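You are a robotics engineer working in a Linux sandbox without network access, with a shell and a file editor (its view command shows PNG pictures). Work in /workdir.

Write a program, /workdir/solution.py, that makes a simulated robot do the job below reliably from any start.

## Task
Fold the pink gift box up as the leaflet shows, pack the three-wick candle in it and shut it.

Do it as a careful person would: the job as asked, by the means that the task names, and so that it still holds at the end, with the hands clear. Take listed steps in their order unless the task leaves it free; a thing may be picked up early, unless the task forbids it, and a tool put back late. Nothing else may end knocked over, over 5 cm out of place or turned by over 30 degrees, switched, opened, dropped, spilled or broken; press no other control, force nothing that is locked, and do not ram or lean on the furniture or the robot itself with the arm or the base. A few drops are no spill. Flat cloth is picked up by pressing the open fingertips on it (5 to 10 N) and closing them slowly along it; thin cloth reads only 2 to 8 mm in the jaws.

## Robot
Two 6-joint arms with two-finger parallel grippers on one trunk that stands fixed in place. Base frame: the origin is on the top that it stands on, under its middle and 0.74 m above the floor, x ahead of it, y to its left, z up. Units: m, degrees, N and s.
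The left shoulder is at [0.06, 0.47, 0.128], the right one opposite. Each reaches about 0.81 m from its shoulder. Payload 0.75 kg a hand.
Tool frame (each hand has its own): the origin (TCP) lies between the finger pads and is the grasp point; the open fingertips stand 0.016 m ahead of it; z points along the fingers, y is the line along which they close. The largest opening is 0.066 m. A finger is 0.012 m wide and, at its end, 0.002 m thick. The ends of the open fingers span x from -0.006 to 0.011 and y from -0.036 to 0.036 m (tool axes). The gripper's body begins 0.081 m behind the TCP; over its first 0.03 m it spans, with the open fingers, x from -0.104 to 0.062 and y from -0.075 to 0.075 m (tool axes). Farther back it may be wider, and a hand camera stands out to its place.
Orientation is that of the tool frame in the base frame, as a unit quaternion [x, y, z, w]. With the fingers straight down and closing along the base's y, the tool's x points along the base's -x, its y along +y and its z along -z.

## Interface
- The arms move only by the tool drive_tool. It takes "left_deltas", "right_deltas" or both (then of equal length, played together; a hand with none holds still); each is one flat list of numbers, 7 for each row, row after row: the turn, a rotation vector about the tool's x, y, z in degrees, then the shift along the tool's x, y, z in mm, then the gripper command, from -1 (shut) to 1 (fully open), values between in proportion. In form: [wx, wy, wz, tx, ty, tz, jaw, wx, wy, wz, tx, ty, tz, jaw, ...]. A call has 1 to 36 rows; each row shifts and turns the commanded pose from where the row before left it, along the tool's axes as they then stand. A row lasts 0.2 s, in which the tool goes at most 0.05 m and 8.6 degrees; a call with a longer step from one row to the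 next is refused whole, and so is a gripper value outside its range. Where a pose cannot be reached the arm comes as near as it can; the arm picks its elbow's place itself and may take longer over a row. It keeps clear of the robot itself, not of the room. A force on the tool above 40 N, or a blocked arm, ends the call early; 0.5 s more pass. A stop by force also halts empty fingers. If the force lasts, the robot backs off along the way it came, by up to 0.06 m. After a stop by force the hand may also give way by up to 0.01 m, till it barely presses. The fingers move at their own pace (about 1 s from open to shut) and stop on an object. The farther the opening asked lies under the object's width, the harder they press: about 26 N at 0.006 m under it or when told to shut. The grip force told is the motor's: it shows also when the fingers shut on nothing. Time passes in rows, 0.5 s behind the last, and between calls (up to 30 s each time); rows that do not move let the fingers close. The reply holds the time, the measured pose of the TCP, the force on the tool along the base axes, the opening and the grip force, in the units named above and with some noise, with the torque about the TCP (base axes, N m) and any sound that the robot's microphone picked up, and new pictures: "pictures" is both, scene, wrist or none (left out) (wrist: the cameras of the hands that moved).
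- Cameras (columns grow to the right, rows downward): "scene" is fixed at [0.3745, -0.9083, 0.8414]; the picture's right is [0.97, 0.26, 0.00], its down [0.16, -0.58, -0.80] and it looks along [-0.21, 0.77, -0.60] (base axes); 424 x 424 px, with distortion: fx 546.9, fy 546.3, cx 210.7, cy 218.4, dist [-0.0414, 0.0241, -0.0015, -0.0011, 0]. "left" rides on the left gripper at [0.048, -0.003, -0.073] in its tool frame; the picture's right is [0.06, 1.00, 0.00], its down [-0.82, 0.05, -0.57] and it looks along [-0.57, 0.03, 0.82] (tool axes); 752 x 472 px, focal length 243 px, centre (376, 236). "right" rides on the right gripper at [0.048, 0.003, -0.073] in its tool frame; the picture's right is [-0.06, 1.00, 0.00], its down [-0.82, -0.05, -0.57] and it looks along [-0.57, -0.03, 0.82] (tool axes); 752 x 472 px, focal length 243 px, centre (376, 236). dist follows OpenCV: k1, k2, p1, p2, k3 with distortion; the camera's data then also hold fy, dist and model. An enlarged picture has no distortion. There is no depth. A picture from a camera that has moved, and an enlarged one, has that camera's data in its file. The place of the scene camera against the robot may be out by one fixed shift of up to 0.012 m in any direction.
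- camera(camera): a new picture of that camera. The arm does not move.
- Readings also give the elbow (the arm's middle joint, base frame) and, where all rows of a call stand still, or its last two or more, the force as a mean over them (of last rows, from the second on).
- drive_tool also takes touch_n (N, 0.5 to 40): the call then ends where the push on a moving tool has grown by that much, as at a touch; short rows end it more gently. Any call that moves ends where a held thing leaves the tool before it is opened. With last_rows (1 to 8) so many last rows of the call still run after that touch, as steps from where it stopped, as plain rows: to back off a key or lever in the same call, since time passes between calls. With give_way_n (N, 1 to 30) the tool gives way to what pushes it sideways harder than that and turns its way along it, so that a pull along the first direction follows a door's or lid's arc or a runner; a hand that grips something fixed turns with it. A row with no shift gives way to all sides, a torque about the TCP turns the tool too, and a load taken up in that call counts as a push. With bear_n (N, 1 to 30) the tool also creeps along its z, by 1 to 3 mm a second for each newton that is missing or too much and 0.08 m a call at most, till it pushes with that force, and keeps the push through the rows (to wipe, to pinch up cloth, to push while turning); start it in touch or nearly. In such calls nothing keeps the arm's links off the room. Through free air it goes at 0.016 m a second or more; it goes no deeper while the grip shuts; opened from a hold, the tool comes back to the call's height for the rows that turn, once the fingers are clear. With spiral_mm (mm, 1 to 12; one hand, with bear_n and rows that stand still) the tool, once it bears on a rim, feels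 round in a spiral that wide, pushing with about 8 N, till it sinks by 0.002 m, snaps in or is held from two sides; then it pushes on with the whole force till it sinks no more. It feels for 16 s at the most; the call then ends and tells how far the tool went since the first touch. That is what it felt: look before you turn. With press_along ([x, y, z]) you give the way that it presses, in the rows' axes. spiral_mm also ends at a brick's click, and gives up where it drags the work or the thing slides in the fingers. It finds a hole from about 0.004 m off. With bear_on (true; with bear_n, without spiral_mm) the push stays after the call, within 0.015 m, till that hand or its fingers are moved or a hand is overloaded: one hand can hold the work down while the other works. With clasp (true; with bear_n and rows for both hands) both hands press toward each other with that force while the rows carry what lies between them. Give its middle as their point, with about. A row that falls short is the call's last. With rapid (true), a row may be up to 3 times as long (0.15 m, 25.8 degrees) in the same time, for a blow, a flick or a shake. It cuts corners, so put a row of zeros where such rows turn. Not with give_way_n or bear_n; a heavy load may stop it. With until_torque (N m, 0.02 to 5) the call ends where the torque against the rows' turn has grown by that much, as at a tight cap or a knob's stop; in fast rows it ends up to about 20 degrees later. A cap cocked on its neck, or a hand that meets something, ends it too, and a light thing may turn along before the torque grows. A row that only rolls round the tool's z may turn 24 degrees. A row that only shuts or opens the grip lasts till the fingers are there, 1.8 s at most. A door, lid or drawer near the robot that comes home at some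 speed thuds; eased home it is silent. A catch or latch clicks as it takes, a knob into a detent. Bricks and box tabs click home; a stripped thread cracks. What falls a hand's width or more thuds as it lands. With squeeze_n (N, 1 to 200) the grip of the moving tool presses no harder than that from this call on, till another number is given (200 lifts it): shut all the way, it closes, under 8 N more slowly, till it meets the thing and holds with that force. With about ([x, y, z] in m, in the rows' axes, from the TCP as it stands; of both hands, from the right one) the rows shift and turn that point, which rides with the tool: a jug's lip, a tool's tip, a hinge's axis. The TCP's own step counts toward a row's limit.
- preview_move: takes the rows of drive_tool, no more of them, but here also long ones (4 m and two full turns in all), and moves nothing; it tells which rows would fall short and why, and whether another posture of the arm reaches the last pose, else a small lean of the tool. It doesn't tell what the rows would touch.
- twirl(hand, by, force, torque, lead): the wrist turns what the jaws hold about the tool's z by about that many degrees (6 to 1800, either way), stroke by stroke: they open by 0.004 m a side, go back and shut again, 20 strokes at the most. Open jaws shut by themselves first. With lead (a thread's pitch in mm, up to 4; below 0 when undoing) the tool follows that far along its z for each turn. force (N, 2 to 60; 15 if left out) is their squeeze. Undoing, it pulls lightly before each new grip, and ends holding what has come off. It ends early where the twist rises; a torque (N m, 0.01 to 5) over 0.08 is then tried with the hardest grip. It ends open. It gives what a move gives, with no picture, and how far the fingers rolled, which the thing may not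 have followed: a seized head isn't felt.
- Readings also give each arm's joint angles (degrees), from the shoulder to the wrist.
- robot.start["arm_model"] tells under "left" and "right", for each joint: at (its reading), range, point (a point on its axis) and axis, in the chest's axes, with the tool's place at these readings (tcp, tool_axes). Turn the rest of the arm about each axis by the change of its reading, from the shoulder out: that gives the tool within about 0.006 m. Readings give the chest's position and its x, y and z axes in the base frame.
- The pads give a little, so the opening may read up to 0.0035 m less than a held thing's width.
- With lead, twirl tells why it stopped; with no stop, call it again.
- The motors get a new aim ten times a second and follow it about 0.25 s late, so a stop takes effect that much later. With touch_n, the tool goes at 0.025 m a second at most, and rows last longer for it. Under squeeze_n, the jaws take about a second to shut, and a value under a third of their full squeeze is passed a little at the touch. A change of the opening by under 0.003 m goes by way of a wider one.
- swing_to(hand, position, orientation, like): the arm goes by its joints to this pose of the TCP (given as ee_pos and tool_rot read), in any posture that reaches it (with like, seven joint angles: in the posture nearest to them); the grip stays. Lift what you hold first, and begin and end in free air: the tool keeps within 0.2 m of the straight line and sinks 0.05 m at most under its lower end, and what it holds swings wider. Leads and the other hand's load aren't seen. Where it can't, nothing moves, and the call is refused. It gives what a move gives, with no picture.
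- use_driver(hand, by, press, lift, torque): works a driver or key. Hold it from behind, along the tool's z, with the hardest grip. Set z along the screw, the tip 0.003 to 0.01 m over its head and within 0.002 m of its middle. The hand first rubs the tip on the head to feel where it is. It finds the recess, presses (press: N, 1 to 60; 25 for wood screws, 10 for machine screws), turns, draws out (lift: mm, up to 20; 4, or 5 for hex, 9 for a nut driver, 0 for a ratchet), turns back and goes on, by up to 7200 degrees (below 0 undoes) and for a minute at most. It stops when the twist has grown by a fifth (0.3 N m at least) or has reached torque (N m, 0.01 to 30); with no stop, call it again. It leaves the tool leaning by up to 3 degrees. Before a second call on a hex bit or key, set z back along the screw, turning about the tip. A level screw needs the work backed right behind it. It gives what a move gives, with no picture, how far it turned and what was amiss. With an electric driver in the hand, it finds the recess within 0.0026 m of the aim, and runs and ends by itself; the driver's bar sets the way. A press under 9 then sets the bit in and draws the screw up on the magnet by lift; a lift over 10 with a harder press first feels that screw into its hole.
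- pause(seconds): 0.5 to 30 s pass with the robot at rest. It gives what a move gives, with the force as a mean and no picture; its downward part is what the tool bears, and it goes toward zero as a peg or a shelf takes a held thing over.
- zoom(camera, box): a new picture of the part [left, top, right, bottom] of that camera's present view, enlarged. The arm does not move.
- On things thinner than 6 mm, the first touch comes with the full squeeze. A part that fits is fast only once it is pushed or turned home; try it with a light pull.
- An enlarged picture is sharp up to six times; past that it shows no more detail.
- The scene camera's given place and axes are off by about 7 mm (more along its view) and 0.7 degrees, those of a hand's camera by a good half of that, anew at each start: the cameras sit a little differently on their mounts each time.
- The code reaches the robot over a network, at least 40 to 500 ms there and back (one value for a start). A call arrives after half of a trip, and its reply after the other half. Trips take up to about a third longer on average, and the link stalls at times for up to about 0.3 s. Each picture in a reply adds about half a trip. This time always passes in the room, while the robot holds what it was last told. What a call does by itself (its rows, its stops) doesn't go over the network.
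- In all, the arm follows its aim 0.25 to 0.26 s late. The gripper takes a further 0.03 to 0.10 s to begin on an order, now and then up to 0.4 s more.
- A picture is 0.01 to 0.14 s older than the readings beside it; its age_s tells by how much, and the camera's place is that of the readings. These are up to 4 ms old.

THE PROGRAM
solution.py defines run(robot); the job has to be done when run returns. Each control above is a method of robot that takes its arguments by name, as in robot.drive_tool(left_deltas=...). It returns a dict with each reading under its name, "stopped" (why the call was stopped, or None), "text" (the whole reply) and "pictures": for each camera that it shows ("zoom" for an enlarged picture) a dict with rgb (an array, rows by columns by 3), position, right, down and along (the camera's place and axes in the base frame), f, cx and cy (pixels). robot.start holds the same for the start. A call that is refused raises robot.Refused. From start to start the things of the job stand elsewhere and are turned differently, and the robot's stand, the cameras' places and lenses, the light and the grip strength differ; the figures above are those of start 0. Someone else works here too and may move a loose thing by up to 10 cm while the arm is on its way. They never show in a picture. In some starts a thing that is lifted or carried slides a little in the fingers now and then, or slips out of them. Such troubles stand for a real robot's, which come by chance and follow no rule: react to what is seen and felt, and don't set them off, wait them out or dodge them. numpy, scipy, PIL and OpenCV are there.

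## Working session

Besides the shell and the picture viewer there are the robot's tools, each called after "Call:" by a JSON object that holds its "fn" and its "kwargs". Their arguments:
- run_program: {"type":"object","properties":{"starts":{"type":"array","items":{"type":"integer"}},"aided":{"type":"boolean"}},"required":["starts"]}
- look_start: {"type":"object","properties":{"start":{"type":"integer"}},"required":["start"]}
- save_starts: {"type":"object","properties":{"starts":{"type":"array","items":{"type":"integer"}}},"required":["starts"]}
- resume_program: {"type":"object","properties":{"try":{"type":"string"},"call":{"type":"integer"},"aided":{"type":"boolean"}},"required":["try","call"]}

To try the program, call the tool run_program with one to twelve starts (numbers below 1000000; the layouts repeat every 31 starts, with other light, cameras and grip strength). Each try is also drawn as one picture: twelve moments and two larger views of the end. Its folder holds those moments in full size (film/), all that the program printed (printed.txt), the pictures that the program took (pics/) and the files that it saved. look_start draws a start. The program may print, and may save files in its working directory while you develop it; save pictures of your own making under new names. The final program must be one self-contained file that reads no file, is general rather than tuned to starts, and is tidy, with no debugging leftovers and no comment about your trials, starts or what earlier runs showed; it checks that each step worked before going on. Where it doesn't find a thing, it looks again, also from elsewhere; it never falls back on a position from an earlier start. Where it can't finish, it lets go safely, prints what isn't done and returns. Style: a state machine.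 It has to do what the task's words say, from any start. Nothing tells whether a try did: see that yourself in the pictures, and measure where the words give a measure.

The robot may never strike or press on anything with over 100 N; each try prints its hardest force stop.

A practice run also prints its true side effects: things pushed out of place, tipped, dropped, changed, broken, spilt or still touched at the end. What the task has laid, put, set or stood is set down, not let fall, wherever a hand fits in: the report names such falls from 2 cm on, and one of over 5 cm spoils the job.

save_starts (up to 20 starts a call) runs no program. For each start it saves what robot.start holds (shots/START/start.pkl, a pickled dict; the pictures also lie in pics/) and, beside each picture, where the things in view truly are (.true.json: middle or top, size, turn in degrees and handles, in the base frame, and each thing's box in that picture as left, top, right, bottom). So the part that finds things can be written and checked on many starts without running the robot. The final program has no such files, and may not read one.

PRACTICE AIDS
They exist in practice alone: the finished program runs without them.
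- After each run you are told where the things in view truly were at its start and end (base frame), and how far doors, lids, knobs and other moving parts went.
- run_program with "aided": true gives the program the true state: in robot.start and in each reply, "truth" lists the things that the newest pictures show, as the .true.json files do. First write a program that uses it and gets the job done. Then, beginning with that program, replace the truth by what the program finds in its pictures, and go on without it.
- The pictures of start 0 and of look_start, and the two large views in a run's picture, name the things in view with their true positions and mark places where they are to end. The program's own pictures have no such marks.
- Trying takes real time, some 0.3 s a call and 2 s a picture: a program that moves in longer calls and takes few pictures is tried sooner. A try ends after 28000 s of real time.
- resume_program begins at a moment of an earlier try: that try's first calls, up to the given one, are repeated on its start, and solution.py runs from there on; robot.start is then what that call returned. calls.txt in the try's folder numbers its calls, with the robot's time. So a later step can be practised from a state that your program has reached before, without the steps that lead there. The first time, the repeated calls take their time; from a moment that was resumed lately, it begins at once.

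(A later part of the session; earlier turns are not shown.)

```bash
cd /workdir; sed -n 341,660p src/f_steps.py; cat src/g_main.py
```

```text
def seat_side(rig, hand):
    """Presses on a side's ridge until its tabs click into the floor."""
    aim = Aim((8, 82.5, 57), lean(16, 0, 270), 0)
    if rig.holder == hand:
        let_go(rig)
    rig.swing(hand, aim.by(25, 30, 70))
    rig.confirm(hand)
    rig.glide(hand, aim.by(0, 0, 10))
    for force in (5, 10, 13):
        rig.go(hand, aim.pressing(force), step=4)
        if force > 5 and 'click' in rig.heard:
            break
    rig.lift_off(hand, 50, (30, 60, 30))
    if 'click' in rig.heard:
        rig.seated.add(hand)
    rig.look(side_creases(hand, 90, 88, 92))


# ------------------------------------------------------------------------------------------- steps: the candle

CANDLE_RIM = oblong(CANDLE[0], CANDLE[1], 12)[0]
WORK_AREA = vec((-99, 100), (50, 120), (90, 220), (140, 222), (150, 300), (200, 340), (400, 340), (400, -370),
                (140, -370), (120, -285), (50, -280), (-99, -150))
ON_TABLE, IN_HAND = (20, 20, 1.5, .7, .7, 10), (10, 10, 4, 4, 4, 3)
CANDLE_SEAT = -4


def find_candle(rig, near=None):
    """Finds the candle on the table, with a hand's camera from one place after another."""
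    let_go(rig)
    spots = [(130, 280 * SIDE[hand]) for hand in HANDS] + [(200, 150), (200, -150), (60, 200), (60, -200)]
    for x, y in ([near[:2, 3]] if near is not None else []) + spots:
        hand, rig.frame = LEFT if y > 0 else RIGHT, np.eye(4)
        rig.rest(OTHER[hand])
        lookout = Aim((max(x, 100) + 60, np.clip(abs(y), 200, 260), 150), lean(10, 0, 0), 66)
        rig.swing(hand, lookout)
        rig.go(hand, lookout)
        around = pose(origin=(x, y, CANDLE[2]))
        views = rig.hand_views([hand]) + [rig.scene_view(carry(around, CANDLE_RIM), 150)]
        rig.frame = rig.box.frame
        rig.candle = align_candle(search_candle(around, views, 168), views, ON_TABLE)
        if rig.candle is not None:
            return
    raise Trouble('the candle is not to be seen')


def grip_place(hand, top):
    """Place and turn of a candle with this top; of its two turns, the one that is easier on the hand's wrist."""
    x, y = top[:2, 3]
    easy = deg(np.arctan2(SHOULDER[hand][1] - y, SHOULDER[hand][0] - x)) - 90 * SIDE[hand]
    return vec(x, y, easy + (heading(top) - easy + 90) % 180 - 90)


def candle_hand(rig):
    return LEFT if rig.candle[1, 3] > 0 else RIGHT


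def spare_reach(hand, top):
    """By how much a candle is far enough from the arm's foot for the hand, which is wide across it, to grip it."""
    away = top[:2, 3] - SHOULDER[hand][:2]
    return norm(away) - 142 - 45 * min(1, 1.5 * abs(unit(away) @ top[:2, 0]))


def sight_candle(rig, hand, near, slack=ON_TABLE):
    """The candle's top as this hand's camera shows it close to where it is expected; None if it is not there."""
    views = rig.hand_views([hand])
    top = align_candle(search_candle(near, views, 16), views, slack)
    return top if top is not None and norm(offset(top, near)[:2]) < 18 else None


def draw_candle_out(rig):
    """Slides a candle that stands too near the arm's foot outward, with the fingertips on its top."""
    let_go(rig)
    hand = candle_hand(rig)
    away = rig.candle[:2, 3] - SHOULDER[hand][:2]
    rig.frame = place(*rig.candle[:2, 3], deg(np.arctan2(away[1], away[0])))
    press = Aim((12, 0, rig.candle[2, 3]), lean(10, 0), 0)
    rig.swing(hand, press.by(0, 0, 110))
    rig.glide(hand, press.by(0, 0, 40).but(gap=66))
    if sight_candle(rig, hand, rig.candle) is not None:
        rig.glide(hand, press.by(0, 0, 10))
        rig.go(hand, press.pressing(6), press.by(205 - norm(away), 0, 0).pressing(6), step=5)
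    rig.lift_off(hand, 100)
    find_candle(rig, rig.candle)


def take_candle(rig, hand):
    """Grips the candle across its middle and lifts it a little; tells whether it did, else it finds the candle anew."""
    let_go(rig)
    seen = rig.candle
    rig.frame = place(*grip_place(hand, seen))
    grip = Aim((0, 0, seen[2, 3] - 20), lean(0, 0, 90), 66)
    rig.swing(hand, grip.by(0, 0, 120))
    for height in (60, 32):
        rig.glide(hand, grip.by(0, 0, height))
        seen = sight_candle(rig, hand, seen)
        if seen is None:
            break
        turn = heading(rig.frame)
        rig.frame = place(*seen[:2, 3], turn + (heading(seen) - turn + 90) % 180 - 90)
    else:
        rig.go(hand, grip.by(0, 0, 26), grip, step=6)
        if rig.reached(hand).point[2] < grip.point[2] + 7:
            rig.go(hand, grip.but(gap=0), step=40)
            rig.go(hand, grip.but(gap=0).by(0, 0, 14), step=6)
            if has_candle(rig, hand):
                rig.candle, rig.carrier = None, hand
                return True
            rig.go(hand, grip.but(gap=0), grip, step=10)
    rig.go(hand, grip.by(0, 0, 130))
    find_candle(rig, rig.candle)
    return False


def has_candle(rig, hand):
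    return abs(rig.arms[hand].opening - CANDLE[1] + 1) < 5


def carry_candle(rig, hand, *goals):
    """Takes the candle that the hand holds low over the table through these places and turns."""
    carried = rig.now(hand)
    for goal in goals:
        rig.ride({hand: carried}, place(*goal))
        if not has_candle(rig, hand):
            raise Trouble('the candle has slipped out of the fingers')


def set_candle_down(rig):
    """Sets the candle down on the table where the hand is, or beside the box if it is over that."""
    hand, rig.carrier = rig.carrier, None
    if hand and has_candle(rig, hand):
        rig.frame = rig.box.frame
        aim = rig.now(hand)
        if rig.seated and aim.point[1] < 170:
            rig.go(hand, aim.but(point=(*aim.point[:2], 90)), aim.but(point=(20, 200, 90)), step=14)
            aim = rig.now(hand)
        down = aim.but(point=(*aim.point[:2], 13))
        rig.go(hand, down.by(0, 0, 12), step=14)
        rig.go(hand, down, step=4)
        rig.go(hand, down.but(gap=66), down.but(gap=66).by(0, 0, 120), step=20)


def distance_to(outline, points):
    """The least distance of the points from the outline; below zero inside it."""
    return -max(cv2.pointPolygonTest(outline.astype('f4'), (float(x), float(y)), True) for x, y in points[:, :2])


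def room_for(rig, frame):
    """How far a candle there would be from where the blank is yet to slide, and from where the hands work later."""
    rim, start = carry(frame, CANDLE_RIM), rig.box.frame
    way = [nudged(start, offset(STATION['front'], start) * share) for share in np.linspace(0, 1, 5)]
    swept = np.vstack([carry(each, RIM[::6]) for each in way])
    return norm(swept[:, None, :2] - np.vstack([rim, frame[None, :3, 3]])[:, :2], axis=2).min(), distance_to(WORK_AREA, rim)


def candle_in_the_way(rig):
    from_blank, from_work = room_for(rig, rig.candle)
    return from_blank < 14 if len(rig.blanks) < 2 and not at_station(rig, 'front') else from_work < 0


def at_station(rig, wall):
    return apart(rig.box.frame, STATION[wall]) < 18


def park_candle(rig):
    """Sets the candle down clear of the blank and, if it can be, of the work."""
    hand = candle_hand(rig)
    shoulder = SHOULDER[hand]

    def merit(frame):
        rim = carry(frame, CANDLE_RIM)
        if (spare_reach(hand, frame) < 5 or norm(rim[:, :2] - shoulder[:2], axis=1).min() < 115
                or not -50 < rim[:, 0].min() < rim[:, 0].max() < 278):
            return -np.inf
        from_blank, from_work = room_for(rig, frame)
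        return 20 * min(from_blank, 24) + 2 * np.clip(from_work, -60, 20) + min(spare_reach(hand, frame), 30) + min(frame[0, 3], 30)

    spot = max(places_around(place(110, shoulder[1] * .7, 0), 140, 20, 75, 15), key=merit)
    if take_candle(rig, hand):
        start, end = vec(*rig.frame[:2, 3], heading(rig.frame)), grip_place(hand, spot)
        carry_candle(rig, hand, (start + end) / 2, end)
        set_candle_down(rig)
        find_candle(rig, spot)
        rig.look()


def pack_candle(rig):
    """Sets the candle down in the box, leaning the hand clear of the lid."""
    hand, box = candle_hand(rig), rig.box.frame
    if not take_candle(rig, hand):
        return
    x, y, _ = carry(box, (20, 255 * SIDE[hand], 0))
    carry_candle(rig, hand, (rig.frame[0, 3], max(rig.frame[1, 3], y, key=abs), heading(rig.frame)), (x, y, heading(box)))
    rig.frame = box
    inside = Aim((0, 0, 21), lean(8, 0, 90), 0)
    rig.go(hand, inside.by(20, 185, 68), step=14)
    rig.go(hand, inside.by(20, 0, 68), step=14)
    top = rig.placed(hand, Aim(rig.reached(hand).point + 20 * Z, rot(Y * rad(8)), 0))
    top = sight_candle(rig, hand, pose(top.axes, top.point), IN_HAND) if has_candle(rig, hand) else None
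    if top is None:
        raise Trouble('the candle has slipped out of the fingers')
    rig.confirm(hand)
    aside = (carry(inverse(box), top[:3, 3])[1] - CANDLE_SEAT) * SIDE[hand] - rig.reached(hand).point[1]
    inside = inside.by(0, -aside, 0)
    rig.go(hand, inside.by(0, 0, 62), inside.by(0, 0, 10), step=14, turn=5)
    rig.go(hand, inside.by(0, 0, -1), step=4)
    inside, rig.carrier = inside.but(gap=59), None
    rig.go(hand, inside, step=20)
    rig.go(hand, inside.by(4, 0, 30), inside.by(20, 0, 70), step=14)
    top = sight_candle(rig, hand, box @ pose(origin=(0, CANDLE_SEAT, CANDLE[2] + 3)))
    rig.go(hand, inside.by(40, 150, 110))
    rig.candle, rig.packed = top, top is not None
    rig.look({'lid': 0})


# ---------------------------------------------------------------------------------------------- steps: the lid

def lid_frame(rig, tip):
    """Takes aims written for an upright lid to the lid as it is when tipped forward by so much."""
    lid = NAMES.index('lid')
    return (folded({**FLAT, 'back': np.clip(rig.box.angles['back'], 84, 92), 'lid': tip})[lid]
            @ inverse(folded({**FLAT, 'back': 90})[lid]))


def on_wing(angle, reach=33, off=0):
    """One fingertip behind a wing at this angle, the other behind the lid; low down at first, so that the lid stays."""
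    tip = vec(-54 + reach * sin(angle) - (2 + off) * cos(angle), 77 + reach * cos(angle) + (2 + off) * sin(angle),
              np.interp(angle, (30, 75, 120, 170), (82, 100, 100, 112)))
    gap = np.interp(angle, (0, 90, 180), (16, 6, 3)) + max(0, tip[0] + 54)
    return Aim(tip - X * gap / 2, lean(0, np.interp(angle, (0, 150), (34, 54)), 270), gap)


def overfold_wing(rig, hand, last):
    """Rolls a wing over toward the lid as far as the last angle, while the other hand holds the box."""
    hold(rig, OTHER[hand])
    lid, first = lid_frame(rig, rig.box.angles['lid']), np.clip(rig.box.angles[f'{hand} wing'] - 15, 0, 90)
    start = on_wing(first, 32, 22).within(lid)
    rig.swing(hand, start.by(70, 70, 55))
    rig.glide(hand, start.by(0, 60, 20), start)
    rig.work(hand, *(on_wing(angle, 31 if angle < 50 else 33).within(lid)
                     .but(push=2 * vec(cos(angle), -sin(angle), 0) * (first <= angle < 120))
                     for angle in (first, 25, 50, 75, 95, 115, 135, last) if angle >= first))
    return lid


def leave_wing(rig, hand, lid):
    rig.go(hand, *(aim.within(lid) for aim in (on_wing(150, 31), on_wing(130, 36), on_wing(100, 38), on_wing(90, 38, 14))),
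           step=10)
    rig.go(hand, on_wing(90, 38, 40).within(lid).by(0, 10, 25), on_wing(90, 38, 60).within(lid).by(60, 20, 40))


def fold_wing(rig, hand):
    leave_wing(rig, hand, overfold_wing(rig, hand, 166))
    rig.look({f'{hand} wing': 88, 'lid': 0})


def take_lid(rig, hand):
    """Folds this hand's wing flat against the lid and holds the lid by it, tipped forward to clear the robot's trunk."""
    flat = on_wing(178).but(gap=0)
    rig.go(hand, flat.within(overfold_wing(rig, hand, 155)), step=6)
    if rig.arms[hand].opening < 3.5:
        raise Trouble('the lid and its wing are not between the fingers')
    rig.work(hand, flat.within(lid_frame(rig, 14)).but(push=1.5 * X), step=4, turn=3)
    let_go(rig)
    rig.holder = hand
    rig.look({'lid': 13, f'{hand} wing': 173})


def on_tuck(angle, turn, reach=30, off=0):
    """One fingertip on the tuck flap of an upright lid, the other behind the lid, the hand turned by so much."""
    tip = vec(-54 + reach * sin(angle) - (1.5 + off) * cos(angle), 8, 159.2 + reach * cos(angle) + (1.5 + off) * sin(angle))
    across = vec(cos(turn), 0, -sin(turn))
    gap = max(16, (tip[0] + 55.5) / across[0] + np.interp(angle, (80, 110), (5, 0)))
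    return Aim(tip - across * gap / 2, rot(Y * rad(turn)) @ lean(0, 18, 90), gap)


def fold_tuck(rig, hand):
    """Folds the tuck flap of the lid that the other hand holds, and takes the lid over by it."""
    other, first = OTHER[hand], np.clip(rig.box.angles['tuck'] - 10, 0, 60)
    lid = lid_frame(rig, rig.box.angles['lid'])
    start = on_tuck(first, -15, 34, 22).within(lid)
    rig.swing(hand, start.by(50, 110, 50))
    rig.glide(hand, start.by(0, 40, 40), start)
    rig.go(hand, *(on_tuck(*stage).within(lid) for stage in (
        (first, -15, 34), (25, -15, 34), (50, -18, 33), (75, -24, 32), (95, -30, 31), (110, -34, 30)) if stage[0] >= first),
        step=7)
    leave_wing(rig, other, lid)
    rig.holder = hand
    rig.look({'tuck': 108, f'{other} wing': 102})
    if rig.box.angles['tuck'] < 90 or min(rig.box.angles[f'{side} wing'] for side in HANDS) < 70:
        raise Trouble('the flaps of the lid are not folded')


def shut_lid(rig, hand):
    """Lowers the lid until its flaps are in the box, and presses it home."""
    take_lid(rig, OTHER[hand])
    fold_tuck(rig, hand)
    rig.go(hand, *(on_tuck(110, -36).within(lid_frame(rig, tip)) for tip in (30, 45, 55, 64, 70, 74)), step=7, turn=3)
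    aim = rig.now(hand)
    aim = aim.by(*8 * aim.axes[:, 1] * np.sign(aim.axes[0, 1])).but(gap=aim.gap + 16)
    rig.go(hand, aim, aim.by(0, 0, 45), step=12)
    rig.holder = None
    press_lid(rig, hand)


def press_lid(rig, hand):
    def on_lid(angle, force=0, off=0):
        down = vec(cos(angle), 0, -sin(angle))
        return poke(vec(-54 + 80 * sin(angle), 0, 54.5 + 80 * cos(angle)) - (1.5 + off) * down, lean(0, 15, 200), down, force)

    rig.glide(hand, on_lid(65, off=25))
    rig.go(hand, on_lid(72, 1), on_lid(82, 3), on_lid(92, 6), step=5)
    rig.lift_off(hand, 60, (0, 120, 40))
    rig.look({'lid': 90, 'tuck': 100, f'{OTHER[hand]} wing': 100})


# ----------------------------------------------------------------------------------------------- state machine

def next_step(rig):
    """The first step, with its arguments, that the box and the candle as last seen still need; None when all is done."""
    if rig.upset:
        return recover,
    if not rig.blanks:
        return find_blank,
    angles = rig.box.angles
    if rig.candle is None:
        return find_candle,
    if not rig.packed and len(rig.seated) < 2 and candle_in_the_way(rig):
        return with_candle(rig, park_candle)
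    if angles['front'] < 50:
        if not at_station(rig, 'front'):
            return drag_blank,
        if len(rig.blanks) < 2:
            return survey_again,
    elif angles['back'] < 50 and not at_station(rig, 'back'):
        return slide_to_back_station,
    for wall in WALLS:
        if angles[wall] < 50:
            return (raise_wall if angles[f'right {wall} ear'] > 12 else flip_ear), wall
    rolled = [hand for hand in HANDS if angles[f'{hand} outer'] > 80 and angles[f'{hand} top'] > 55]
    for hand in HANDS:
        for wall in WALLS:
            if hand not in rolled and angles[f'{hand} {wall} ear'] < 65:
                return fold_ear, hand, wall
    for hand in (RIGHT, LEFT):
        if hand not in rolled:
            return (roll_side if angles[f'{hand} outer'] > 25 else raise_side), hand
        if hand not in rig.seated:
            return seat_side, hand
    if angles['lid'] > 85:
        return None
    if not rig.packed:
        return with_candle(rig, pack_candle)
    if angles['right wing'] < 72:
        return fold_wing, RIGHT
    return shut_lid, RIGHT


def with_candle(rig, action):
    """That step, unless the candle must first be brought to where it can be gripped."""
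    return action if spare_reach(candle_hand(rig), rig.candle) > 0 else draw_candle_out,


def back_away(rig):
    """Lets go, and takes both hands up and out to their places of rest."""
    rig.stops = 0
    set_candle_down(rig)
    rig.holder, rig.frame = None, np.eye(4)
    for hand in HANDS:
        aim = rig.reached(hand)
        aim = aim.but(gap=min(66, aim.gap + 20))
        if aim.point[2] < 140 or aim.point[1] < 150:
            out = aim.drawn_back(40)
            out = out.but(point=(*out.point[:2], max(out.point[2], 110)))
            rig.go(hand, aim, step=20, squeeze_n=200)
            rig.go(hand, aim.drawn_back(40), out, out.by(20, max(0, 190 - out.point[1]), 30), step=14)
        rig.rest(hand)
    if rig.box:
        rig.frame = rig.box.frame


def recover(rig):
    back_away(rig)
    if rig.blanks:
        rig.look()
    rig.upset = False


def run(robot):
    rig, tries = Rig(robot), {}
    while step := next_step(rig):
        action, *arguments = step
        tries[step] = tries.get(step, 0) + 1
        if tries[step] > {flip_ear: 6, park_candle: 6, pack_candle: 6, find_candle: 6, recover: 12}.get(action, 3):
            print('Not done:', action.__name__, *arguments)
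            return back_away(rig)
        try:
            rig.stops = 0
            action(rig, *arguments)
        except Trouble as trouble:
            print(action.__name__, *arguments, '-', trouble)
            rig.upset = True
    print('The candle is packed and the box is shut.')
```

```bash
cd /workdir; cat src/z_debug.py; cat dev/mkd.py dev/sm.py dev/tr.sh dev/ed.py dev/data.py dev/mk2.sh; ls dev
```

```text
# ==DEBUG==
import pickle, time, sys, traceback, base64
LOG = open('log.txt', 'w')
REC = open('rec.pkl', 'wb')
SNAP = open('snaps.pkl', 'wb')
OPT = dict(truth=False, stop=None, state=None, film=())
TN = {'front wall': 'front', 'back wall': 'back', 'lid': 'lid', 'tuck flap': 'tuck'}
for _a, _b in (('right', 'left'), ('left', 'right')):
    for _c, _d in (('front ear', 'front ear'), ('back ear', 'back ear'), ('lid wing', 'wing'), ('outer wall', 'outer'), ('wall top', 'top'), ('inner wall', 'inner')):
        TN[_a + ' ' + _c] = _b + ' ' + _d
class D: n = 0; t = 0; ang = {}; box = candle = None; g = None; fresh = {}; step = ''
def log(*a): print(f'[{D.n} {D.t:.0f}s]', *a, file=LOG, flush=True)
def short(k): return ''.join(w[0].upper() if w in HANDS else w[0] if len(k.split()) == 3 and w != 'ear' else w[:3] for w in k.split())
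def angs(a, ref=None, lim=3): return ' '.join(f'{short(k)}={a[k]:.0f}' for k in a if abs(a[k] - (ref or FLAT)[k]) > lim)
def xyh(F): return np.round([*F[:2, 3], heading(F)], 1).tolist()
def tplace(t): return place(*np.array(t['centre'][:2]) * 1000, t['yaw'] - 90) if t else np.eye(4)
def take_truth(r):
    for t in r.get('truth') or ():
        k = t['name'].replace('pink gift box ', '')
        if k in TN: D.ang[TN[k]] = t['now']; D.fresh[TN[k]] = D.n
        elif k == 'pink gift box': D.box = t
        elif 'candle' in k: D.candle = t
_call = Mover.call
def call(g, control, **k):
    if control == 'drive_tool' and 'pictures' not in k and any(f in D.step for f in OPT['film']): k['pictures'] = 'scene'; film = True
    else: film = False
    D.n += 1
    r = _call(g, control, **k); D.t = r.get('t', D.t); before = dict(D.ang); take_truth(r)
    for c, p in (r.get('pictures') or {}).items(): p['file'] = f'{D.n:03d}_{c}'
    if r['stopped']: log('   STOP', sys._getframe(2).f_code.co_name, r['stopped'][:120])
    for line in r['text'].split('\n'):
        if 'heard' in line: log('  ', line[:100])
    if control in ('drive_tool', 'swing_to'):
        f = sys._getframe(1)
        while f and ('rig' not in f.f_locals or f.f_code.co_name[0] == '<'): f = f.f_back
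        at = f and f'{f.f_code.co_name}:{f.f_lineno}'; moved = [h for h in HANDS if h + '_deltas' in k or k.get('hand') == h]
        pickle.dump(dict(kind='move', n=D.n, at=at, ang=dict(D.ang), tbox=D.box, tcandle=D.candle, frame=g.box and g.box.frame, hands={h: (a.tool(a.q), a.opening) for h, a in g.arms.items()}), REC)
        if control == 'drive_tool':
            box = xyh(tplace(D.box)); shifted = norm(np.subtract(box, getattr(D, 'lastbox', box))) > 1.9; D.lastbox = box
            log('     .', at, angs(D.ang, {**FLAT, **before}, 1.4), f'box{box}' if shifted else '', *[f"| {h[0]} g{g.arms[h].opening:.0f} e{(g.reached(h).point - g.now(h).point).round().astype(int).tolist()} F{np.round(r[h + '_ft_force']).astype(int).tolist()}".replace(', ', ',') for h in moved])
    return r
Mover.call = call
_vinit = View.__init__
def vinit(v, picture, camera, slack): _vinit(v, picture, camera, slack); v.file = picture.get('file', '000_scene'); v.first = camera.copy()
View.__init__ = vinit
def record(kind, views, **k):
    g = D.g
    pickle.dump(dict(kind=kind, n=D.n, step=D.step, views=[(v.file, v.first, v.slack[::3], v.focal, v.centre + .5) for v in views], ang=dict(D.ang), fresh=dict(D.fresh), tbox=D.box, tcandle=D.candle,
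                     candle=g.candle, packed=g.packed, holder=g.holder, hands={h: (a.tool(a.q), a.opening) for h, a in g.arms.items()}, **k), REC); REC.flush()
_track = track
def track(box, views, unsure, *a, **k):
    t0 = time.process_time(); prior = box
    if OPT['truth'] and D.ang:
        found = _track(box.bent({n: v for n, v in D.ang.items() if D.fresh[n] >= D.n - 1}), views, (), *a, **k)
        if found and D.box and (norm(offset(found.frame, tplace(D.box))[:2]) > 16 or abs(offset(found.frame, tplace(D.box))[5]) > 5): found = None
        if found: found = found.bent({n: v for n, v in D.ang.items() if D.fresh[n] >= D.n - 1})
    else: found = _track(box, views, unsure, *a, **k)
    record('track', views, frame=prior.frame, angles=dict(prior.angles), unsure=list(unsure), found=found and (found.frame, found.angles))
    log('  track', len(views), 'prior', xyh(prior.frame), 'got', found and xyh(found.frame), 'true', xyh(tplace(D.box)), f'cpu {time.process_time() - t0:.1f}',
        '\n        true', angs(D.ang, {**FLAT, **getattr(D, 'told', {})}, 1.5), '| off', found and D.ang and angs({n: found.angles[n] - D.ang[n] for n in D.ang}, None, 3))
    D.told = dict(D.ang)
    return found
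_alc = align_candle
def align_candle(top, views, *a, **k):
    found = _alc(top, views, *a, **k); record('candle', views, frame=top, found=found)
    log('  candle', 'got', found is not None and xyh(found), found is not None and round(found[2, 3]), 'true', D.candle and (xyh(tplace(D.candle)), D.candle['centre'][2], D.candle['tilt']))
    return found
_cal = Rig.calibrate
def calibrate(g, sightings, blanks):
    out = _cal(g, sightings, blanks)
    log('  calib', len(sightings), out[1].astype(int), xyh(out[0][-1]), 'true', xyh(tplace(D.box)), *[f'{h[0]} {deg(a.bias).round(1)} {a.shift.round(1)}' for h, a in g.arms.items()])
    return out
Rig.calibrate = calibrate
_next = next_step
def next_step(g):
    s = _next(g); D.step = ' '.join([s[0].__name__, *map(str, s[1:])]) if s else 'end'; log('==', D.step)
    st = {k: v for k, v in vars(g).items() if k not in ('robot', 'overview', 'arms', 'box', 'sightings')}
    st.update(arms={h: {**vars(a), 'aim': vars(a.aim)} for h, a in g.arms.items()}, box=g.box and vars(g.box), sightings=[vars(x) for x in g.sightings],
              over=(g.overview.camera, g.overview.focal, g.overview.centre), n=D.n, ang=D.ang, fresh=D.fresh, step=D.step)
    pickle.dump(st, SNAP); SNAP.flush()
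    if s and OPT['stop'] and OPT['stop'] in D.step: return None
    return s
_rinit = Rig.__init__
def rinit(g, robot):
    D.g = g
    if not OPT['state']:
        _rinit(g, robot); take_truth(robot.start); log('start', xyh(tplace(D.box)), 'candle', xyh(tplace(D.candle)), 'scene', g.given_scene[:3, 3].round()); return
    st = pickle.loads(base64.b64decode(OPT['state'])); D.n, D.ang, D.fresh = st.pop('n'), st.pop('ang'), st.pop('fresh'); st.pop('step')
    camera, focal, centre = st.pop('over'); g.overview = View(dict(rgb=np.zeros((424, 424, 3), 'u1'), f=focal, cx=centre[0] + .5, cy=centre[1] + .5), camera, (0, 0))
    vars(g).update(st); g.robot = robot; g.box = g.box and Box(**g.box); g.sightings = [Sighting(**x) for x in g.sightings]
    for h, v in list(g.arms.items()):
        a = g.arms[h] = Arm.__new__(Arm); vars(a).update(v); a.aim = Aim(**a.aim)
    for k, v in OPT.get('attrs', {}).items(): vars(g).setdefault(k, v)
Rig.__init__ = rinit
_print = print
def print(*a, **k):
    if 'file' not in k: log('PRINT', *a)
    else: _print(*a, **k)
_run = run
def run(robot):
    try: _run(robot)
    except Exception: log('CRASH', traceback.format_exc())
    log('finished', angs(D.ang))
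"mkd.py key=value ... [from=TRY:STEPTEXT[:k]] : debug build"
import sys,pickle,base64,glob,subprocess
subprocess.run(['/workdir/dev/mk2.sh','z_debug.py']); opt={}
for a in sys.argv[1:]:
    k,v=a.split('=',1)
    if k=='from':
        t,n=v.split(':'); d=glob.glob(f'/workdir/runs/{t}*')[0]; f=open(d+'/snaps.pkl','rb'); S={}
        while True:
            try: x=pickle.load(f); S[x['n']]=x
            except EOFError: break
        x=S[int(n)]; opt['state']=base64.b64encode(pickle.dumps(x)); print(d.split('/')[-1],x['n'],x['step'])
    else: opt[k]=v.split(',') if k=='film' else eval(v) if k=='attrs' else v
open('/workdir/solution.py','a').write(f'OPT.update({opt!r})\n')
"sm.py RUN [starts]: one-line-per-step summary"
import sys,glob,re
for d in sorted(glob.glob(f'/workdir/runs/{sys.argv[1]}_start*')):
    if sys.argv[2:] and d.split('start')[-1] not in sys.argv[2:]: continue
    print('#####',d.split('/')[-1]); out=[]
    for l in open(d+'/log.txt'):
        m=re.match(r'\[(\d+) (\d+)s\] (.*)',l)
        if not m: continue
        t=m[3].strip()
        if t.startswith('=='): out.append(f'{m[1]}:'+t[3:].replace('left','L').replace('right ','R ').replace(' right',' R').replace('front','f').replace('back','b').replace(' ','.'))
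        elif t.startswith('PRINT'): out.append('<<'+t[6:].split(' - ')[-1][:60]+'>>')
        elif t.startswith('STOP'): out.append(f'!{m[1]}'+('held' if 'left the' in t else 'force' if 'force' in t else 'blocked'))
        elif 'heard' in t: out.append('('+t.split(':')[-1].strip()+')')
        elif t.startswith(('CRASH','finished')): out.append(t)
    print(' '.join(out))
#!/bin/bash
# tr.sh RUN START FROM TO
awk -v a=$3 -v b=$4 '/^\[/{n=substr($1,2)+0} n>=a&&n<=b' /workdir/runs/$1_start$2/log.txt | sed 's/  */ /g; s/^\[\([0-9]*\) [0-9]*s\]/\1/; s/\.0,/,/g; s/\.0\]/]/g; s/ cpu [0-9.]*//' | grep -v "^ true *| off *$" | cut -c1-${5:-170}
def sub(path, old, new):
    s=open(path).read(); assert s.count(old)==1,(path,old[:60],s.count(old)); open(path,'w').write(s.replace(old,new))
def between(path, a, b, new):
    s=open(path).read(); i=s.index(a); j=s.index(b,i) if b else len(s); open(path,'w').write(s[:i]+new+s[j:])
F='/workdir/src/f_steps.py'; G='/workdir/src/g_main.py'; L='/workdir/src/e_look.py'; R='/workdir/src/d_rig.py'; V='/workdir/src/c_vision.py'; T='/workdir/src/c_track.py'
"records of a run with their pictures resolved"
import glob,json,pickle,numpy as np,cv2,os
def recs(d):
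    f=open(d+'/rec.pkl','rb')
    while True:
        try: yield pickle.load(f)
        except Exception: return
def load(d):
    files={c:sorted(glob.glob(f'{d}/pics/*_{c}.json'),key=lambda p:int(os.path.basename(p).split('_')[0])) for c in('left','right','zoom')}
    at={c:0 for c in files}; out=[]; known={}
    for r in recs(d):
        if r['kind']=='move': continue
        r['files']=[]; r['dir']=d
        for name,cam,slack,f,c in r['views']:
            k=name.split('_')[1]
            while name not in known:
                p=files[k][at[k]]; at[k]+=1; j=json.load(open(p)); j=j.get('camera',j) if not 'position' in j else j
                if os.path.basename(p).startswith('000'): continue
                if (abs(j['f']-f)<.01 and abs(j['cx']-c[0])<.01 and abs(j['cy']-c[1])<.01) if k=='zoom' else (np.linalg.norm(np.array(j['position'])*1000-cam[:3,3])<40 and np.dot(j['along'],cam[:3,2])>.985 and np.dot(j['right'],cam[:3,0])>.985): known[name]=p[:-4]+'png'
            r['files'].append(known[name])
        out.append(r)
    return out
def views(r,View):
    return [View(dict(rgb=cv2.imread(p)[...,::-1],f=f,cx=c[0],cy=c[1]),cam.copy(),tuple(slack)) for p,(_,cam,slack,f,c) in zip(r['files'],r['views'])]
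#!/bin/bash
# mk2.sh [extra files] : solution.py from src
cd /workdir/src; cat a_base.py b_box.py c_vision.py c_track.py d_rig.py e_look.py f_steps.py g_main.py "$@" > ../solution.py; python3 -m py_compile ../solution.py
an.py
c29.py
cal.pkl
clr.py
core.py
data.py
dr.sh
dry.py
dry2.py
dry_extra.py
e1.py
e10.py
e11.py
e12.py
e13.py
e14.py
e15.py
e16.py
e17.py
e18.py
e19.py
e2.py
e20.py
e21.py
e22.py
e23.py
e24.py
e3.py
e4.py
e5.py
e6.py
e7.py
e8.py
e9.py
ed.py
fo.py
geo.py
lg.sh
lib0.py
mk.sh
mk2.sh
mkd.py
mont.py
mot.py
qc.py
rect.py
rs.py
sm.py
srch.py
st.py
state.py
t.py
tr.sh
v0.py
```

```bash
cd /workdir; python3 dev/sm.py 067; python3 dev/sm.py 065; cat dev/t.py; sed -n 1,60p dev/dry.py
```

```text
##### 067_start11
0:find_blank 17:find_candle 21:drag_blank 34:park_candle 54:survey_again 67:flip_ear.f 82:raise_wall.f 100:slide_to_b_station 112:flip_ear.b 127:raise_wall.b 158:fold_ear.L.f 174:fold_ear.L.b 182:fold_ear.R.f 200:fold_ear.R.b 208:raise_side.R 227:roll_side.R !240held !241held 248:seat_side.R 259:roll_side.R !271force !273force !274force <<stopped in row 11 (right hand): the force on the tool passed>> 274:recover 282:roll_side.R 311:seat_side.R (click, click) 321:raise_side.L 342:roll_side.L !347held 355:seat_side.L 366:seat_side.L 377:seat_side.L 388:seat_side.L <<Not done: seat_side left>> finished Rfear=90 fro=90 Rout=90 Rtop=87 Rinn=92 Rbear=89 Lfear=87 bac=87 Lout=51 Rwin=15 Lbear=84 Linn=34 Ltop=57
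##### 067_start13
0:find_blank 17:find_candle 22:drag_blank 35:park_candle 45:park_candle 65:survey_again 78:flip_ear.f 92:raise_wall.f 110:slide_to_b_station 122:flip_ear.b 136:raise_wall.b 167:fold_ear.L.f 183:fold_ear.L.b 191:fold_ear.R.f 209:fold_ear.R.b 217:raise_side.R 236:roll_side.R 257:roll_side.R 278:roll_side.R 299:roll_side.R <<Not done: roll_side right>> finished Lfear=86 Lbear=76 fro=73 bac=82 Rfear=84 Rout=54 Rbear=81 Rwin=59 Rinn=74 Rtop=32
##### 067_start17
0:find_blank 17:find_candle 21:park_candle 41:drag_blank 54:survey_again 67:flip_ear.f 81:raise_wall.f 99:slide_to_b_station 111:flip_ear.b 126:raise_wall.b 157:fold_ear.L.f 173:fold_ear.L.b 181:fold_ear.R.f 199:fold_ear.R.b 207:raise_side.R 226:roll_side.R 247:roll_side.R 268:roll_side.R 289:roll_side.R <<Not done: roll_side right>> finished fro=72 Lfear=84 Rfear=83 Rout=52 Rtop=30 bac=80 Lbear=78 Rinn=70 Rbear=81 Rwin=50
##### 067_start29
0:find_blank 17:find_candle 22:drag_blank 35:park_candle 55:survey_again 68:flip_ear.f 82:raise_wall.f 100:slide_to_b_station 112:flip_ear.b 127:raise_wall.b 158:fold_ear.L.f 174:fold_ear.L.b 182:fold_ear.R.f 200:fold_ear.R.b 208:raise_side.R 227:roll_side.R 248:roll_side.R 269:roll_side.R 290:roll_side.R <<Not done: roll_side right>> finished Rfear=86 fro=73 Rout=51 Rtop=30 Lfear=88 Rinn=65 Rbear=77 bac=73 Lbear=76 Rwin=24
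##### 067_start6
0:find_blank 17:find_candle 22:drag_blank 35:draw_candle_out 46:draw_candle_out 57:draw_candle_out 68:park_candle 88:survey_again 101:flip_ear.f 115:raise_wall.f 133:slide_to_b_station 145:flip_ear.b 167:flip_ear.b 181:raise_wall.b 212:fold_ear.L.f 228:fold_ear.L.b 236:fold_ear.R.f 254:fold_ear.R.b 262:raise_side.R 281:roll_side.R 302:roll_side.R !315held 323:roll_side.R 344:roll_side.R <<Not done: roll_side right>> finished Lbear=78 Lfear=83 bac=80 fro=72 Rbear=80 Rout=52 Rwin=53 Rfear=84 Rinn=72 Rtop=31
##### 067_start9
0:find_blank 17:find_candle 22:drag_blank 35:draw_candle_out 46:draw_candle_out 57:park_candle 67:park_candle 77:park_candle 97:survey_again 110:flip_ear.f 133:raise_wall.f 151:slide_to_b_station 163:flip_ear.b 185:raise_wall.b 216:fold_ear.L.f 232:fold_ear.L.b 240:fold_ear.R.f 258:fold_ear.R.b 266:raise_side.R 285:roll_side.R 306:roll_side.R 327:roll_side.R 348:roll_side.R <<Not done: roll_side right>> finished Lfear=83 fro=72 Lbear=76 Rfear=84 bac=80 Rout=52 Rtop=30 Rbear=79 Rinn=71 Rwin=52
##### 065_start0
0:find_blank 17:find_candle 20:drag_blank 33:park_candle 49:survey_again 62:flip_ear.f 77:raise_wall.f 95:slide_to_b_station 107:flip_ear.b 122:raise_wall.b 151:fold_ear.L.f 167:fold_ear.L.b 175:fold_ear.R.f !181held 194:fold_ear.R.b 202:right_b_wall.R 210:raise_side.R 221:roll_side.R 233:raise_side.L 254:roll_side.L !261held 266:seat_side.L (click, click) 276:seat_side.R (click, click) 288:pack_candle !295force <<stopped in row 4 (left hand): the force on the tool passed i>> 295:recover 300:pack_candle 320:fold_wing.R 335:shut_lid.R 366:shut_lid.R <<the box has moved>> 368:recover 373:shut_lid.R !378force !383force !384force <<stopped in row 3 (left hand): the force on the tool passed i>> 384:recover 392:shut_lid.R <<Not done: shut_lid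 right>> finished Rfear=90 fro=90 Rout=90 Rtop=86 Rinn=93 Lfear=90 Rbear=90 Lout=90 bac=92 Ltop=89 Linn=91 Rwin=88 lid=56 Lbear=90 Lwin=103 tuc=-48
##### 065_start11
0:find_blank 17:find_candle 20:drag_blank 33:park_candle 49:survey_again 62:flip_ear.f 77:raise_wall.f 95:slide_to_b_station 107:flip_ear.b 121:raise_wall.b !141force 150:fold_ear.L.f 166:fold_ear.L.b 174:fold_ear.R.f 192:fold_ear.R.b 200:right_b_wall.R 208:raise_side.R 219:roll_side.R 231:raise_side.L 252:roll_side.L 264:seat_side.L (click, click) 274:seat_side.R (click, click) 286:pack_candle 306:fold_wing.R 321:shut_lid.R <<the lid and its wing are not between the fingers>> 336:recover 341:fold_wing.R <<the box is not where it should be>> 358:recover 363:fold_wing.R 378:shut_lid.R 409:shut_lid.R !414force !419force !420force <<stopped in row 3 (left hand): the force on the tool passed i>> 420:recover 428:shut_lid.R <<Not done: shut_lid right>> finished Rfear=90 fro=90 Rout=90 Rtop=84 Rinn=95 Rbear=90 Lfear=90 bac=92 Lout=90 Rwin=88 Lbear=90 lid=57 tuc=-48 Linn=91 Ltop=88 Lwin=101
##### 065_start13
0:find_blank 17:find_candle 21:drag_blank 34:park_candle 50:survey_again 63:flip_ear.f 77:raise_wall.f 95:slide_to_b_station 107:flip_ear.b 121:raise_wall.b !141force 150:fold_ear.L.f 166:fold_ear.L.b 174:fold_ear.R.f 192:fold_ear.R.b 200:right_b_wall.R 208:raise_side.R 219:roll_side.R 231:roll_side.R !235force 243:roll_side.R !247force !249force !251force <<stopped in row 2 (right hand): the force on the tool passed >> 251:recover 259:roll_side.R <<Not done: roll_side right>> finished Lfear=86 Lbear=78 fro=83 bac=86 Rfear=85 Rout=51 Rbear=83 Rwin=12 Rinn=61 Rtop=41
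##### 065_start29
0:find_blank 17:find_candle 21:drag_blank 34:park_candle 50:survey_again 63:flip_ear.f 77:raise_wall.f 95:slide_to_b_station 107:flip_ear.b 121:raise_wall.b 150:fold_ear.L.f 166:fold_ear.L.b 174:fold_ear.R.f 192:fold_ear.R.b 200:right_b_wall.R 208:raise_side.R 219:roll_side.R !224held !225held 231:raise_side.L 252:roll_side.R <<the box has moved>> 256:recover 261:roll_side.R !273force !274force 281:roll_side.R <<Not done: roll_side right>> finished Rfear=85 fro=73 Rout=51 Rtop=46 Lfear=87 Rinn=63 Rbear=83 Lout=43 bac=86 Ltop=21 Lbear=82 Rwin=13
##### 065_start7
0:find_blank 17:find_candle 21:drag_blank 34:park_candle 57:survey_again 70:flip_ear.f 84:raise_wall.f 102:slide_to_b_station 114:flip_ear.b 128:raise_wall.b 157:fold_ear.L.f 173:fold_ear.L.b 181:fold_ear.R.f 199:fold_ear.R.b 207:right_b_wall.R 215:raise_side.R 226:roll_side.R 238:raise_side.L 259:roll_side.L 271:seat_side.L (click, click) 281:seat_side.L 291:seat_side.L 301:seat_side.L <<Not done: seat_side left>> (click, click) finished Rfear=90 fro=90 Lfear=90 Rout=90 Rtop=80 Rinn=99 Lout=89 Rbear=89 Ltop=90 Linn=89 bac=86 Rwin=14 Lbear=89
##### 065_start8
0:find_blank 17:find_candle 21:park_candle 37:drag_blank 50:survey_again 63:flip_ear.f 78:raise_wall.f 96:slide_to_b_station 108:flip_ear.b 123:raise_wall.b 152:fold_ear.L.f 168:fold_ear.L.b 176:fold_ear.R.f 194:fold_ear.R.b 202:right_b_wall.R 210:raise_side.R 221:roll_side.R !226held 233:raise_side.L 254:roll_side.L 266:seat_side.L (click, click) 276:seat_side.R (click, click) 288:pack_candle !297held <<the candle has slipped out of the fingers>> 299:recover 304:pack_candle <<the candle could not be gripped>> 343:recover 346:pack_candle <<the candle could not be gripped>> 385:recover 388:pack_candle <<Not done: pack_candle>> finished Linn=90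 Ltop=90 Lout=89 Lfear=90 Lbear=89 fro=90 bac=85 Rfear=90 Rout=89 Rbear=89 Rtop=90 Rinn=90 Rwin=12
import sys; sys.argv=['x']; __name__='x'
exec(open('/workdir/dev/dry2.py').read())
def clear(aim,angles,parts,hand=LEFT):
    B=Box(np.eye(4),{**FLAT,**angles}).panels(); T=aim.tool(); best=(99,'')
    for k,p in enumerate(NAMES):
        if p in parts:
            Q=carry(inverse(T)@B[k],PTS[p])
            for n,(V,eq,S,_) in model(aim.gap).items(): best=min(best,(round(dist(eq,Q)-1.5),n+'/'+p))
    return best
if 1:
  A={'back':89,'lid':2,'left wing':16,'front':90}
  for st in ((32,20,0,66),(42,22,0,34),(60,35,3,32),(73,42,4,32),(86,50,6,33),(90,70,10,35),(90,90,12,37,2,48),(90,90,30,39,2,44),(90,90,64,40,0,28),(90,90,90,40,0,12)):
    a=on_side(*st); print(st,a.point.round(),clear(a,A,('lid','left wing','tuck')),clear(a,{**A,'back':82,'left wing':13},('lid','left wing','tuck')))
  for st in ((45, 4, 4, 32, 1), (65, 5, 5, 33, 1), (86, 8, 7, 34, 1), (90, 25, 9, 35, 2), (90, 55, 9, 36, 2)):
    a=on_side(*st,gap=40,side=1); print(st,a.point.round(),clear(a,A,('lid','left wing','tuck')))
"""dry run of solution.py: python3 dry.py [call numbers to draw]"""
import sys,os,itertools
os.chdir('/tmp'); exec(open('/workdir/solution.py').read())
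from scipy.spatial import ConvexHull
def bx(x,y,z): return np.array(list(itertools.product(x,y,z)),float)
def pieces(g):
    P={'rail':bx((-17,20),(-75,75),(-73,-100)),'cam':bx((20,62),(-12,12),(-71,-92)),'motor':bx((-38,28),(-30,30),(-100,-132)),
       'd405':np.array([(x,y,z) for y in(-25,25) for x,z in((-102,-95),(-113,-118),(-72,-138),(-38,-132),(-38,-114),(-58,-114))],float),'wrist':bx((-40,20),(-32,32),(-132,-220))}
    for s in(1,-1): P['f+' if s>0 else 'f-']=np.vstack([bx(x,(s*(g/2+a),s*(g/2+b)),(z,)) for x,a,b,z in(((-1,10),0,1.5,16),((-19,20),5,24,-36),((-25,28),7,26,-52),((-18,20),7,26,-73))])
    return P
_c={}
def model(g):
    g=round(g)
    if g not in _c:
        o={}
        for k,V in pieces(g).items():
            H=ConvexHull(V); E={tuple(sorted((t[i],t[i-1]))) for t in H.simplices for i in range(3)}
            S=np.vstack([np.linspace(V[a],V[b],int(np.linalg.norm(V[a]-V[b])/8)+2) for a,b in E]); o[k]=(V,H.equations,S,H.simplices)
        _c[g]=o
    return _c[g]
def fill(line):
    c=np.array(line,'f4'); lo=c.min(0); hi=c.max(0); G=[p for p in itertools.product(np.arange(lo[0],hi[0],5),np.arange(lo[1],hi[1],5)) if cv2.pointPolygonTest(c,(float(p[0]),float(p[1])),False)>0]
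    E=np.vstack([np.linspace(a,b,int(np.linalg.norm(a-b)/3)+2) for a,b in zip(c,np.roll(c,1,0))]); Q=np.vstack([E]+([G] if G else [])); return np.c_[Q,np.full(len(Q),1.5)]
PTS={k:fill(v[3]) for k,v in PANELS.items()}
def dist(eq,P): return (P@eq[:,:3].T+eq[:,3]).max(1).min()
def draw(st,F,ang,views=((0,20),(90,10),(0,90)),c=(0,0,70),sc=.95,n=480):
    tris=[]
    for k,T in folded(ang).items(): tris.append((app(T,np.c_[PANELS[k][3],np.full(len(PANELS[k][3]),1.5)]),(230,150,170)))
    for h,(T,g) in st.items():
        for k,(V,eq,S,sx) in model(g).items():
            W=app(inv(F)@T,V); tris+=[(W[t],(90,140,220) if h==L else (110,200,110)) for t in sx]
    out=[]
    for az,el in views:
        d=np.array([cos(az)*cos(el),sin(az)*cos(el),sin(el)]); r=np.array([-sin(az),cos(az),0]); up=np.cross(d,r); im=np.full((n,n,3),255,'u1'); zb=np.full((n,n),-1e9); Y,X=np.mgrid[:n,:n]
        for W,col in tris:
            Q=np.c_[(W-c)@r*sc+n/2,n/2-(W-c)@up*sc,W@d]; m=np.zeros((n,n),'u1'); cv2.fillPoly(m,[Q[:,:2].round().astype('i4')],1); m=m>0
            if not m.any(): continue
            a=np.linalg.lstsq(np.c_[Q[:,:2],np.ones(len(Q))],Q[:,2],rcond=None)[0]; z=np.clip(a[0]*X[m]+a[1]*Y[m]+a[2],Q[:,2].min(),Q[:,2].max()); N=np.linalg.svd(W-W.mean(0))[2][2]
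            ok=z>zb[m]; ys,xs=Y[m][ok],X[m][ok]; zb[ys,xs]=z[ok]; im[ys,xs]=np.array(col)*(.5+.5*abs(N@unit(d+up*.7+r*.4)))
        out.append(im)
    return np.hstack(out)
class Fake:
    class Refused(Exception): pass
    def __init__(s):
        s.start=pickle.load(open('/workdir/shots/29/start.pkl','rb')); s.ang={}; s.n=0; s.ims=[]; s.g=None; s.t=0
        s.q={h:canon(h,s.start[h+'_joint angles']) for h in HANDS}; s.gap={h:66 for h in HANDS}
    def expect(s,g,ang): s.ang.update(ang)
    def reply(s):
        s.n+=1; r={'text':'','stopped':None,'t':s.t,'pictures':{'scene':s.start['pictures']['scene'],'zoom':None},'truth':[{'name':'pink gift box','centre':BOX,'yaw':YAW[0],'tilt':0},{'name':'three-wick candle','centre':[.108,.269,.017],'yaw':28}]}
        for h in HANDS:
            q=s.q[h]; T=fk(h,q); a=deg(q); k=-SIDE[h]
            r.update({h+'_ee_pos':T[:3,3]/1000,h+'_tool_rot':Rot.from_matrix(T[:3,:3]).as_quat(),h+'_joint angles':[k*a[0],a[1],0,a[2],k*a[3],a[4],k*a[5]],h+'_opening':(s.gap[h] if s.gap[h]!=40 else 59)/1000})
        return r
    def swing_to(s,hand,like,**k): sweep(hand,s.q[hand],canon(hand,like)); s.q[hand]=canon(hand,like); s.t+=2.5; print('  swing',hand,deg(s.q[hand]).round()) if (s.q[hand]<LO).any() or (s.q[hand]>HI).any() or 'q' in sys.argv else 0; return s.reply()
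    def camera(s,**k): return s.reply()
    zoom=pause=camera
    def drive_tool(s,**k):
        for h in HANDS:
            D=np.reshape(k.get(h+'_deltas',[]),(-1,7))
            if len(D) and(np.linalg.norm(D[:,:3],axis=1).max()>8.6 or np.linalg.norm(D[:,3:6],axis=1).max()>50): print('ROW TOO LONG',s.n+1,np.linalg.norm(D[:,:3],axis=1).max(),np.linalg.norm(D[:,3:6],axis=1).max())
```

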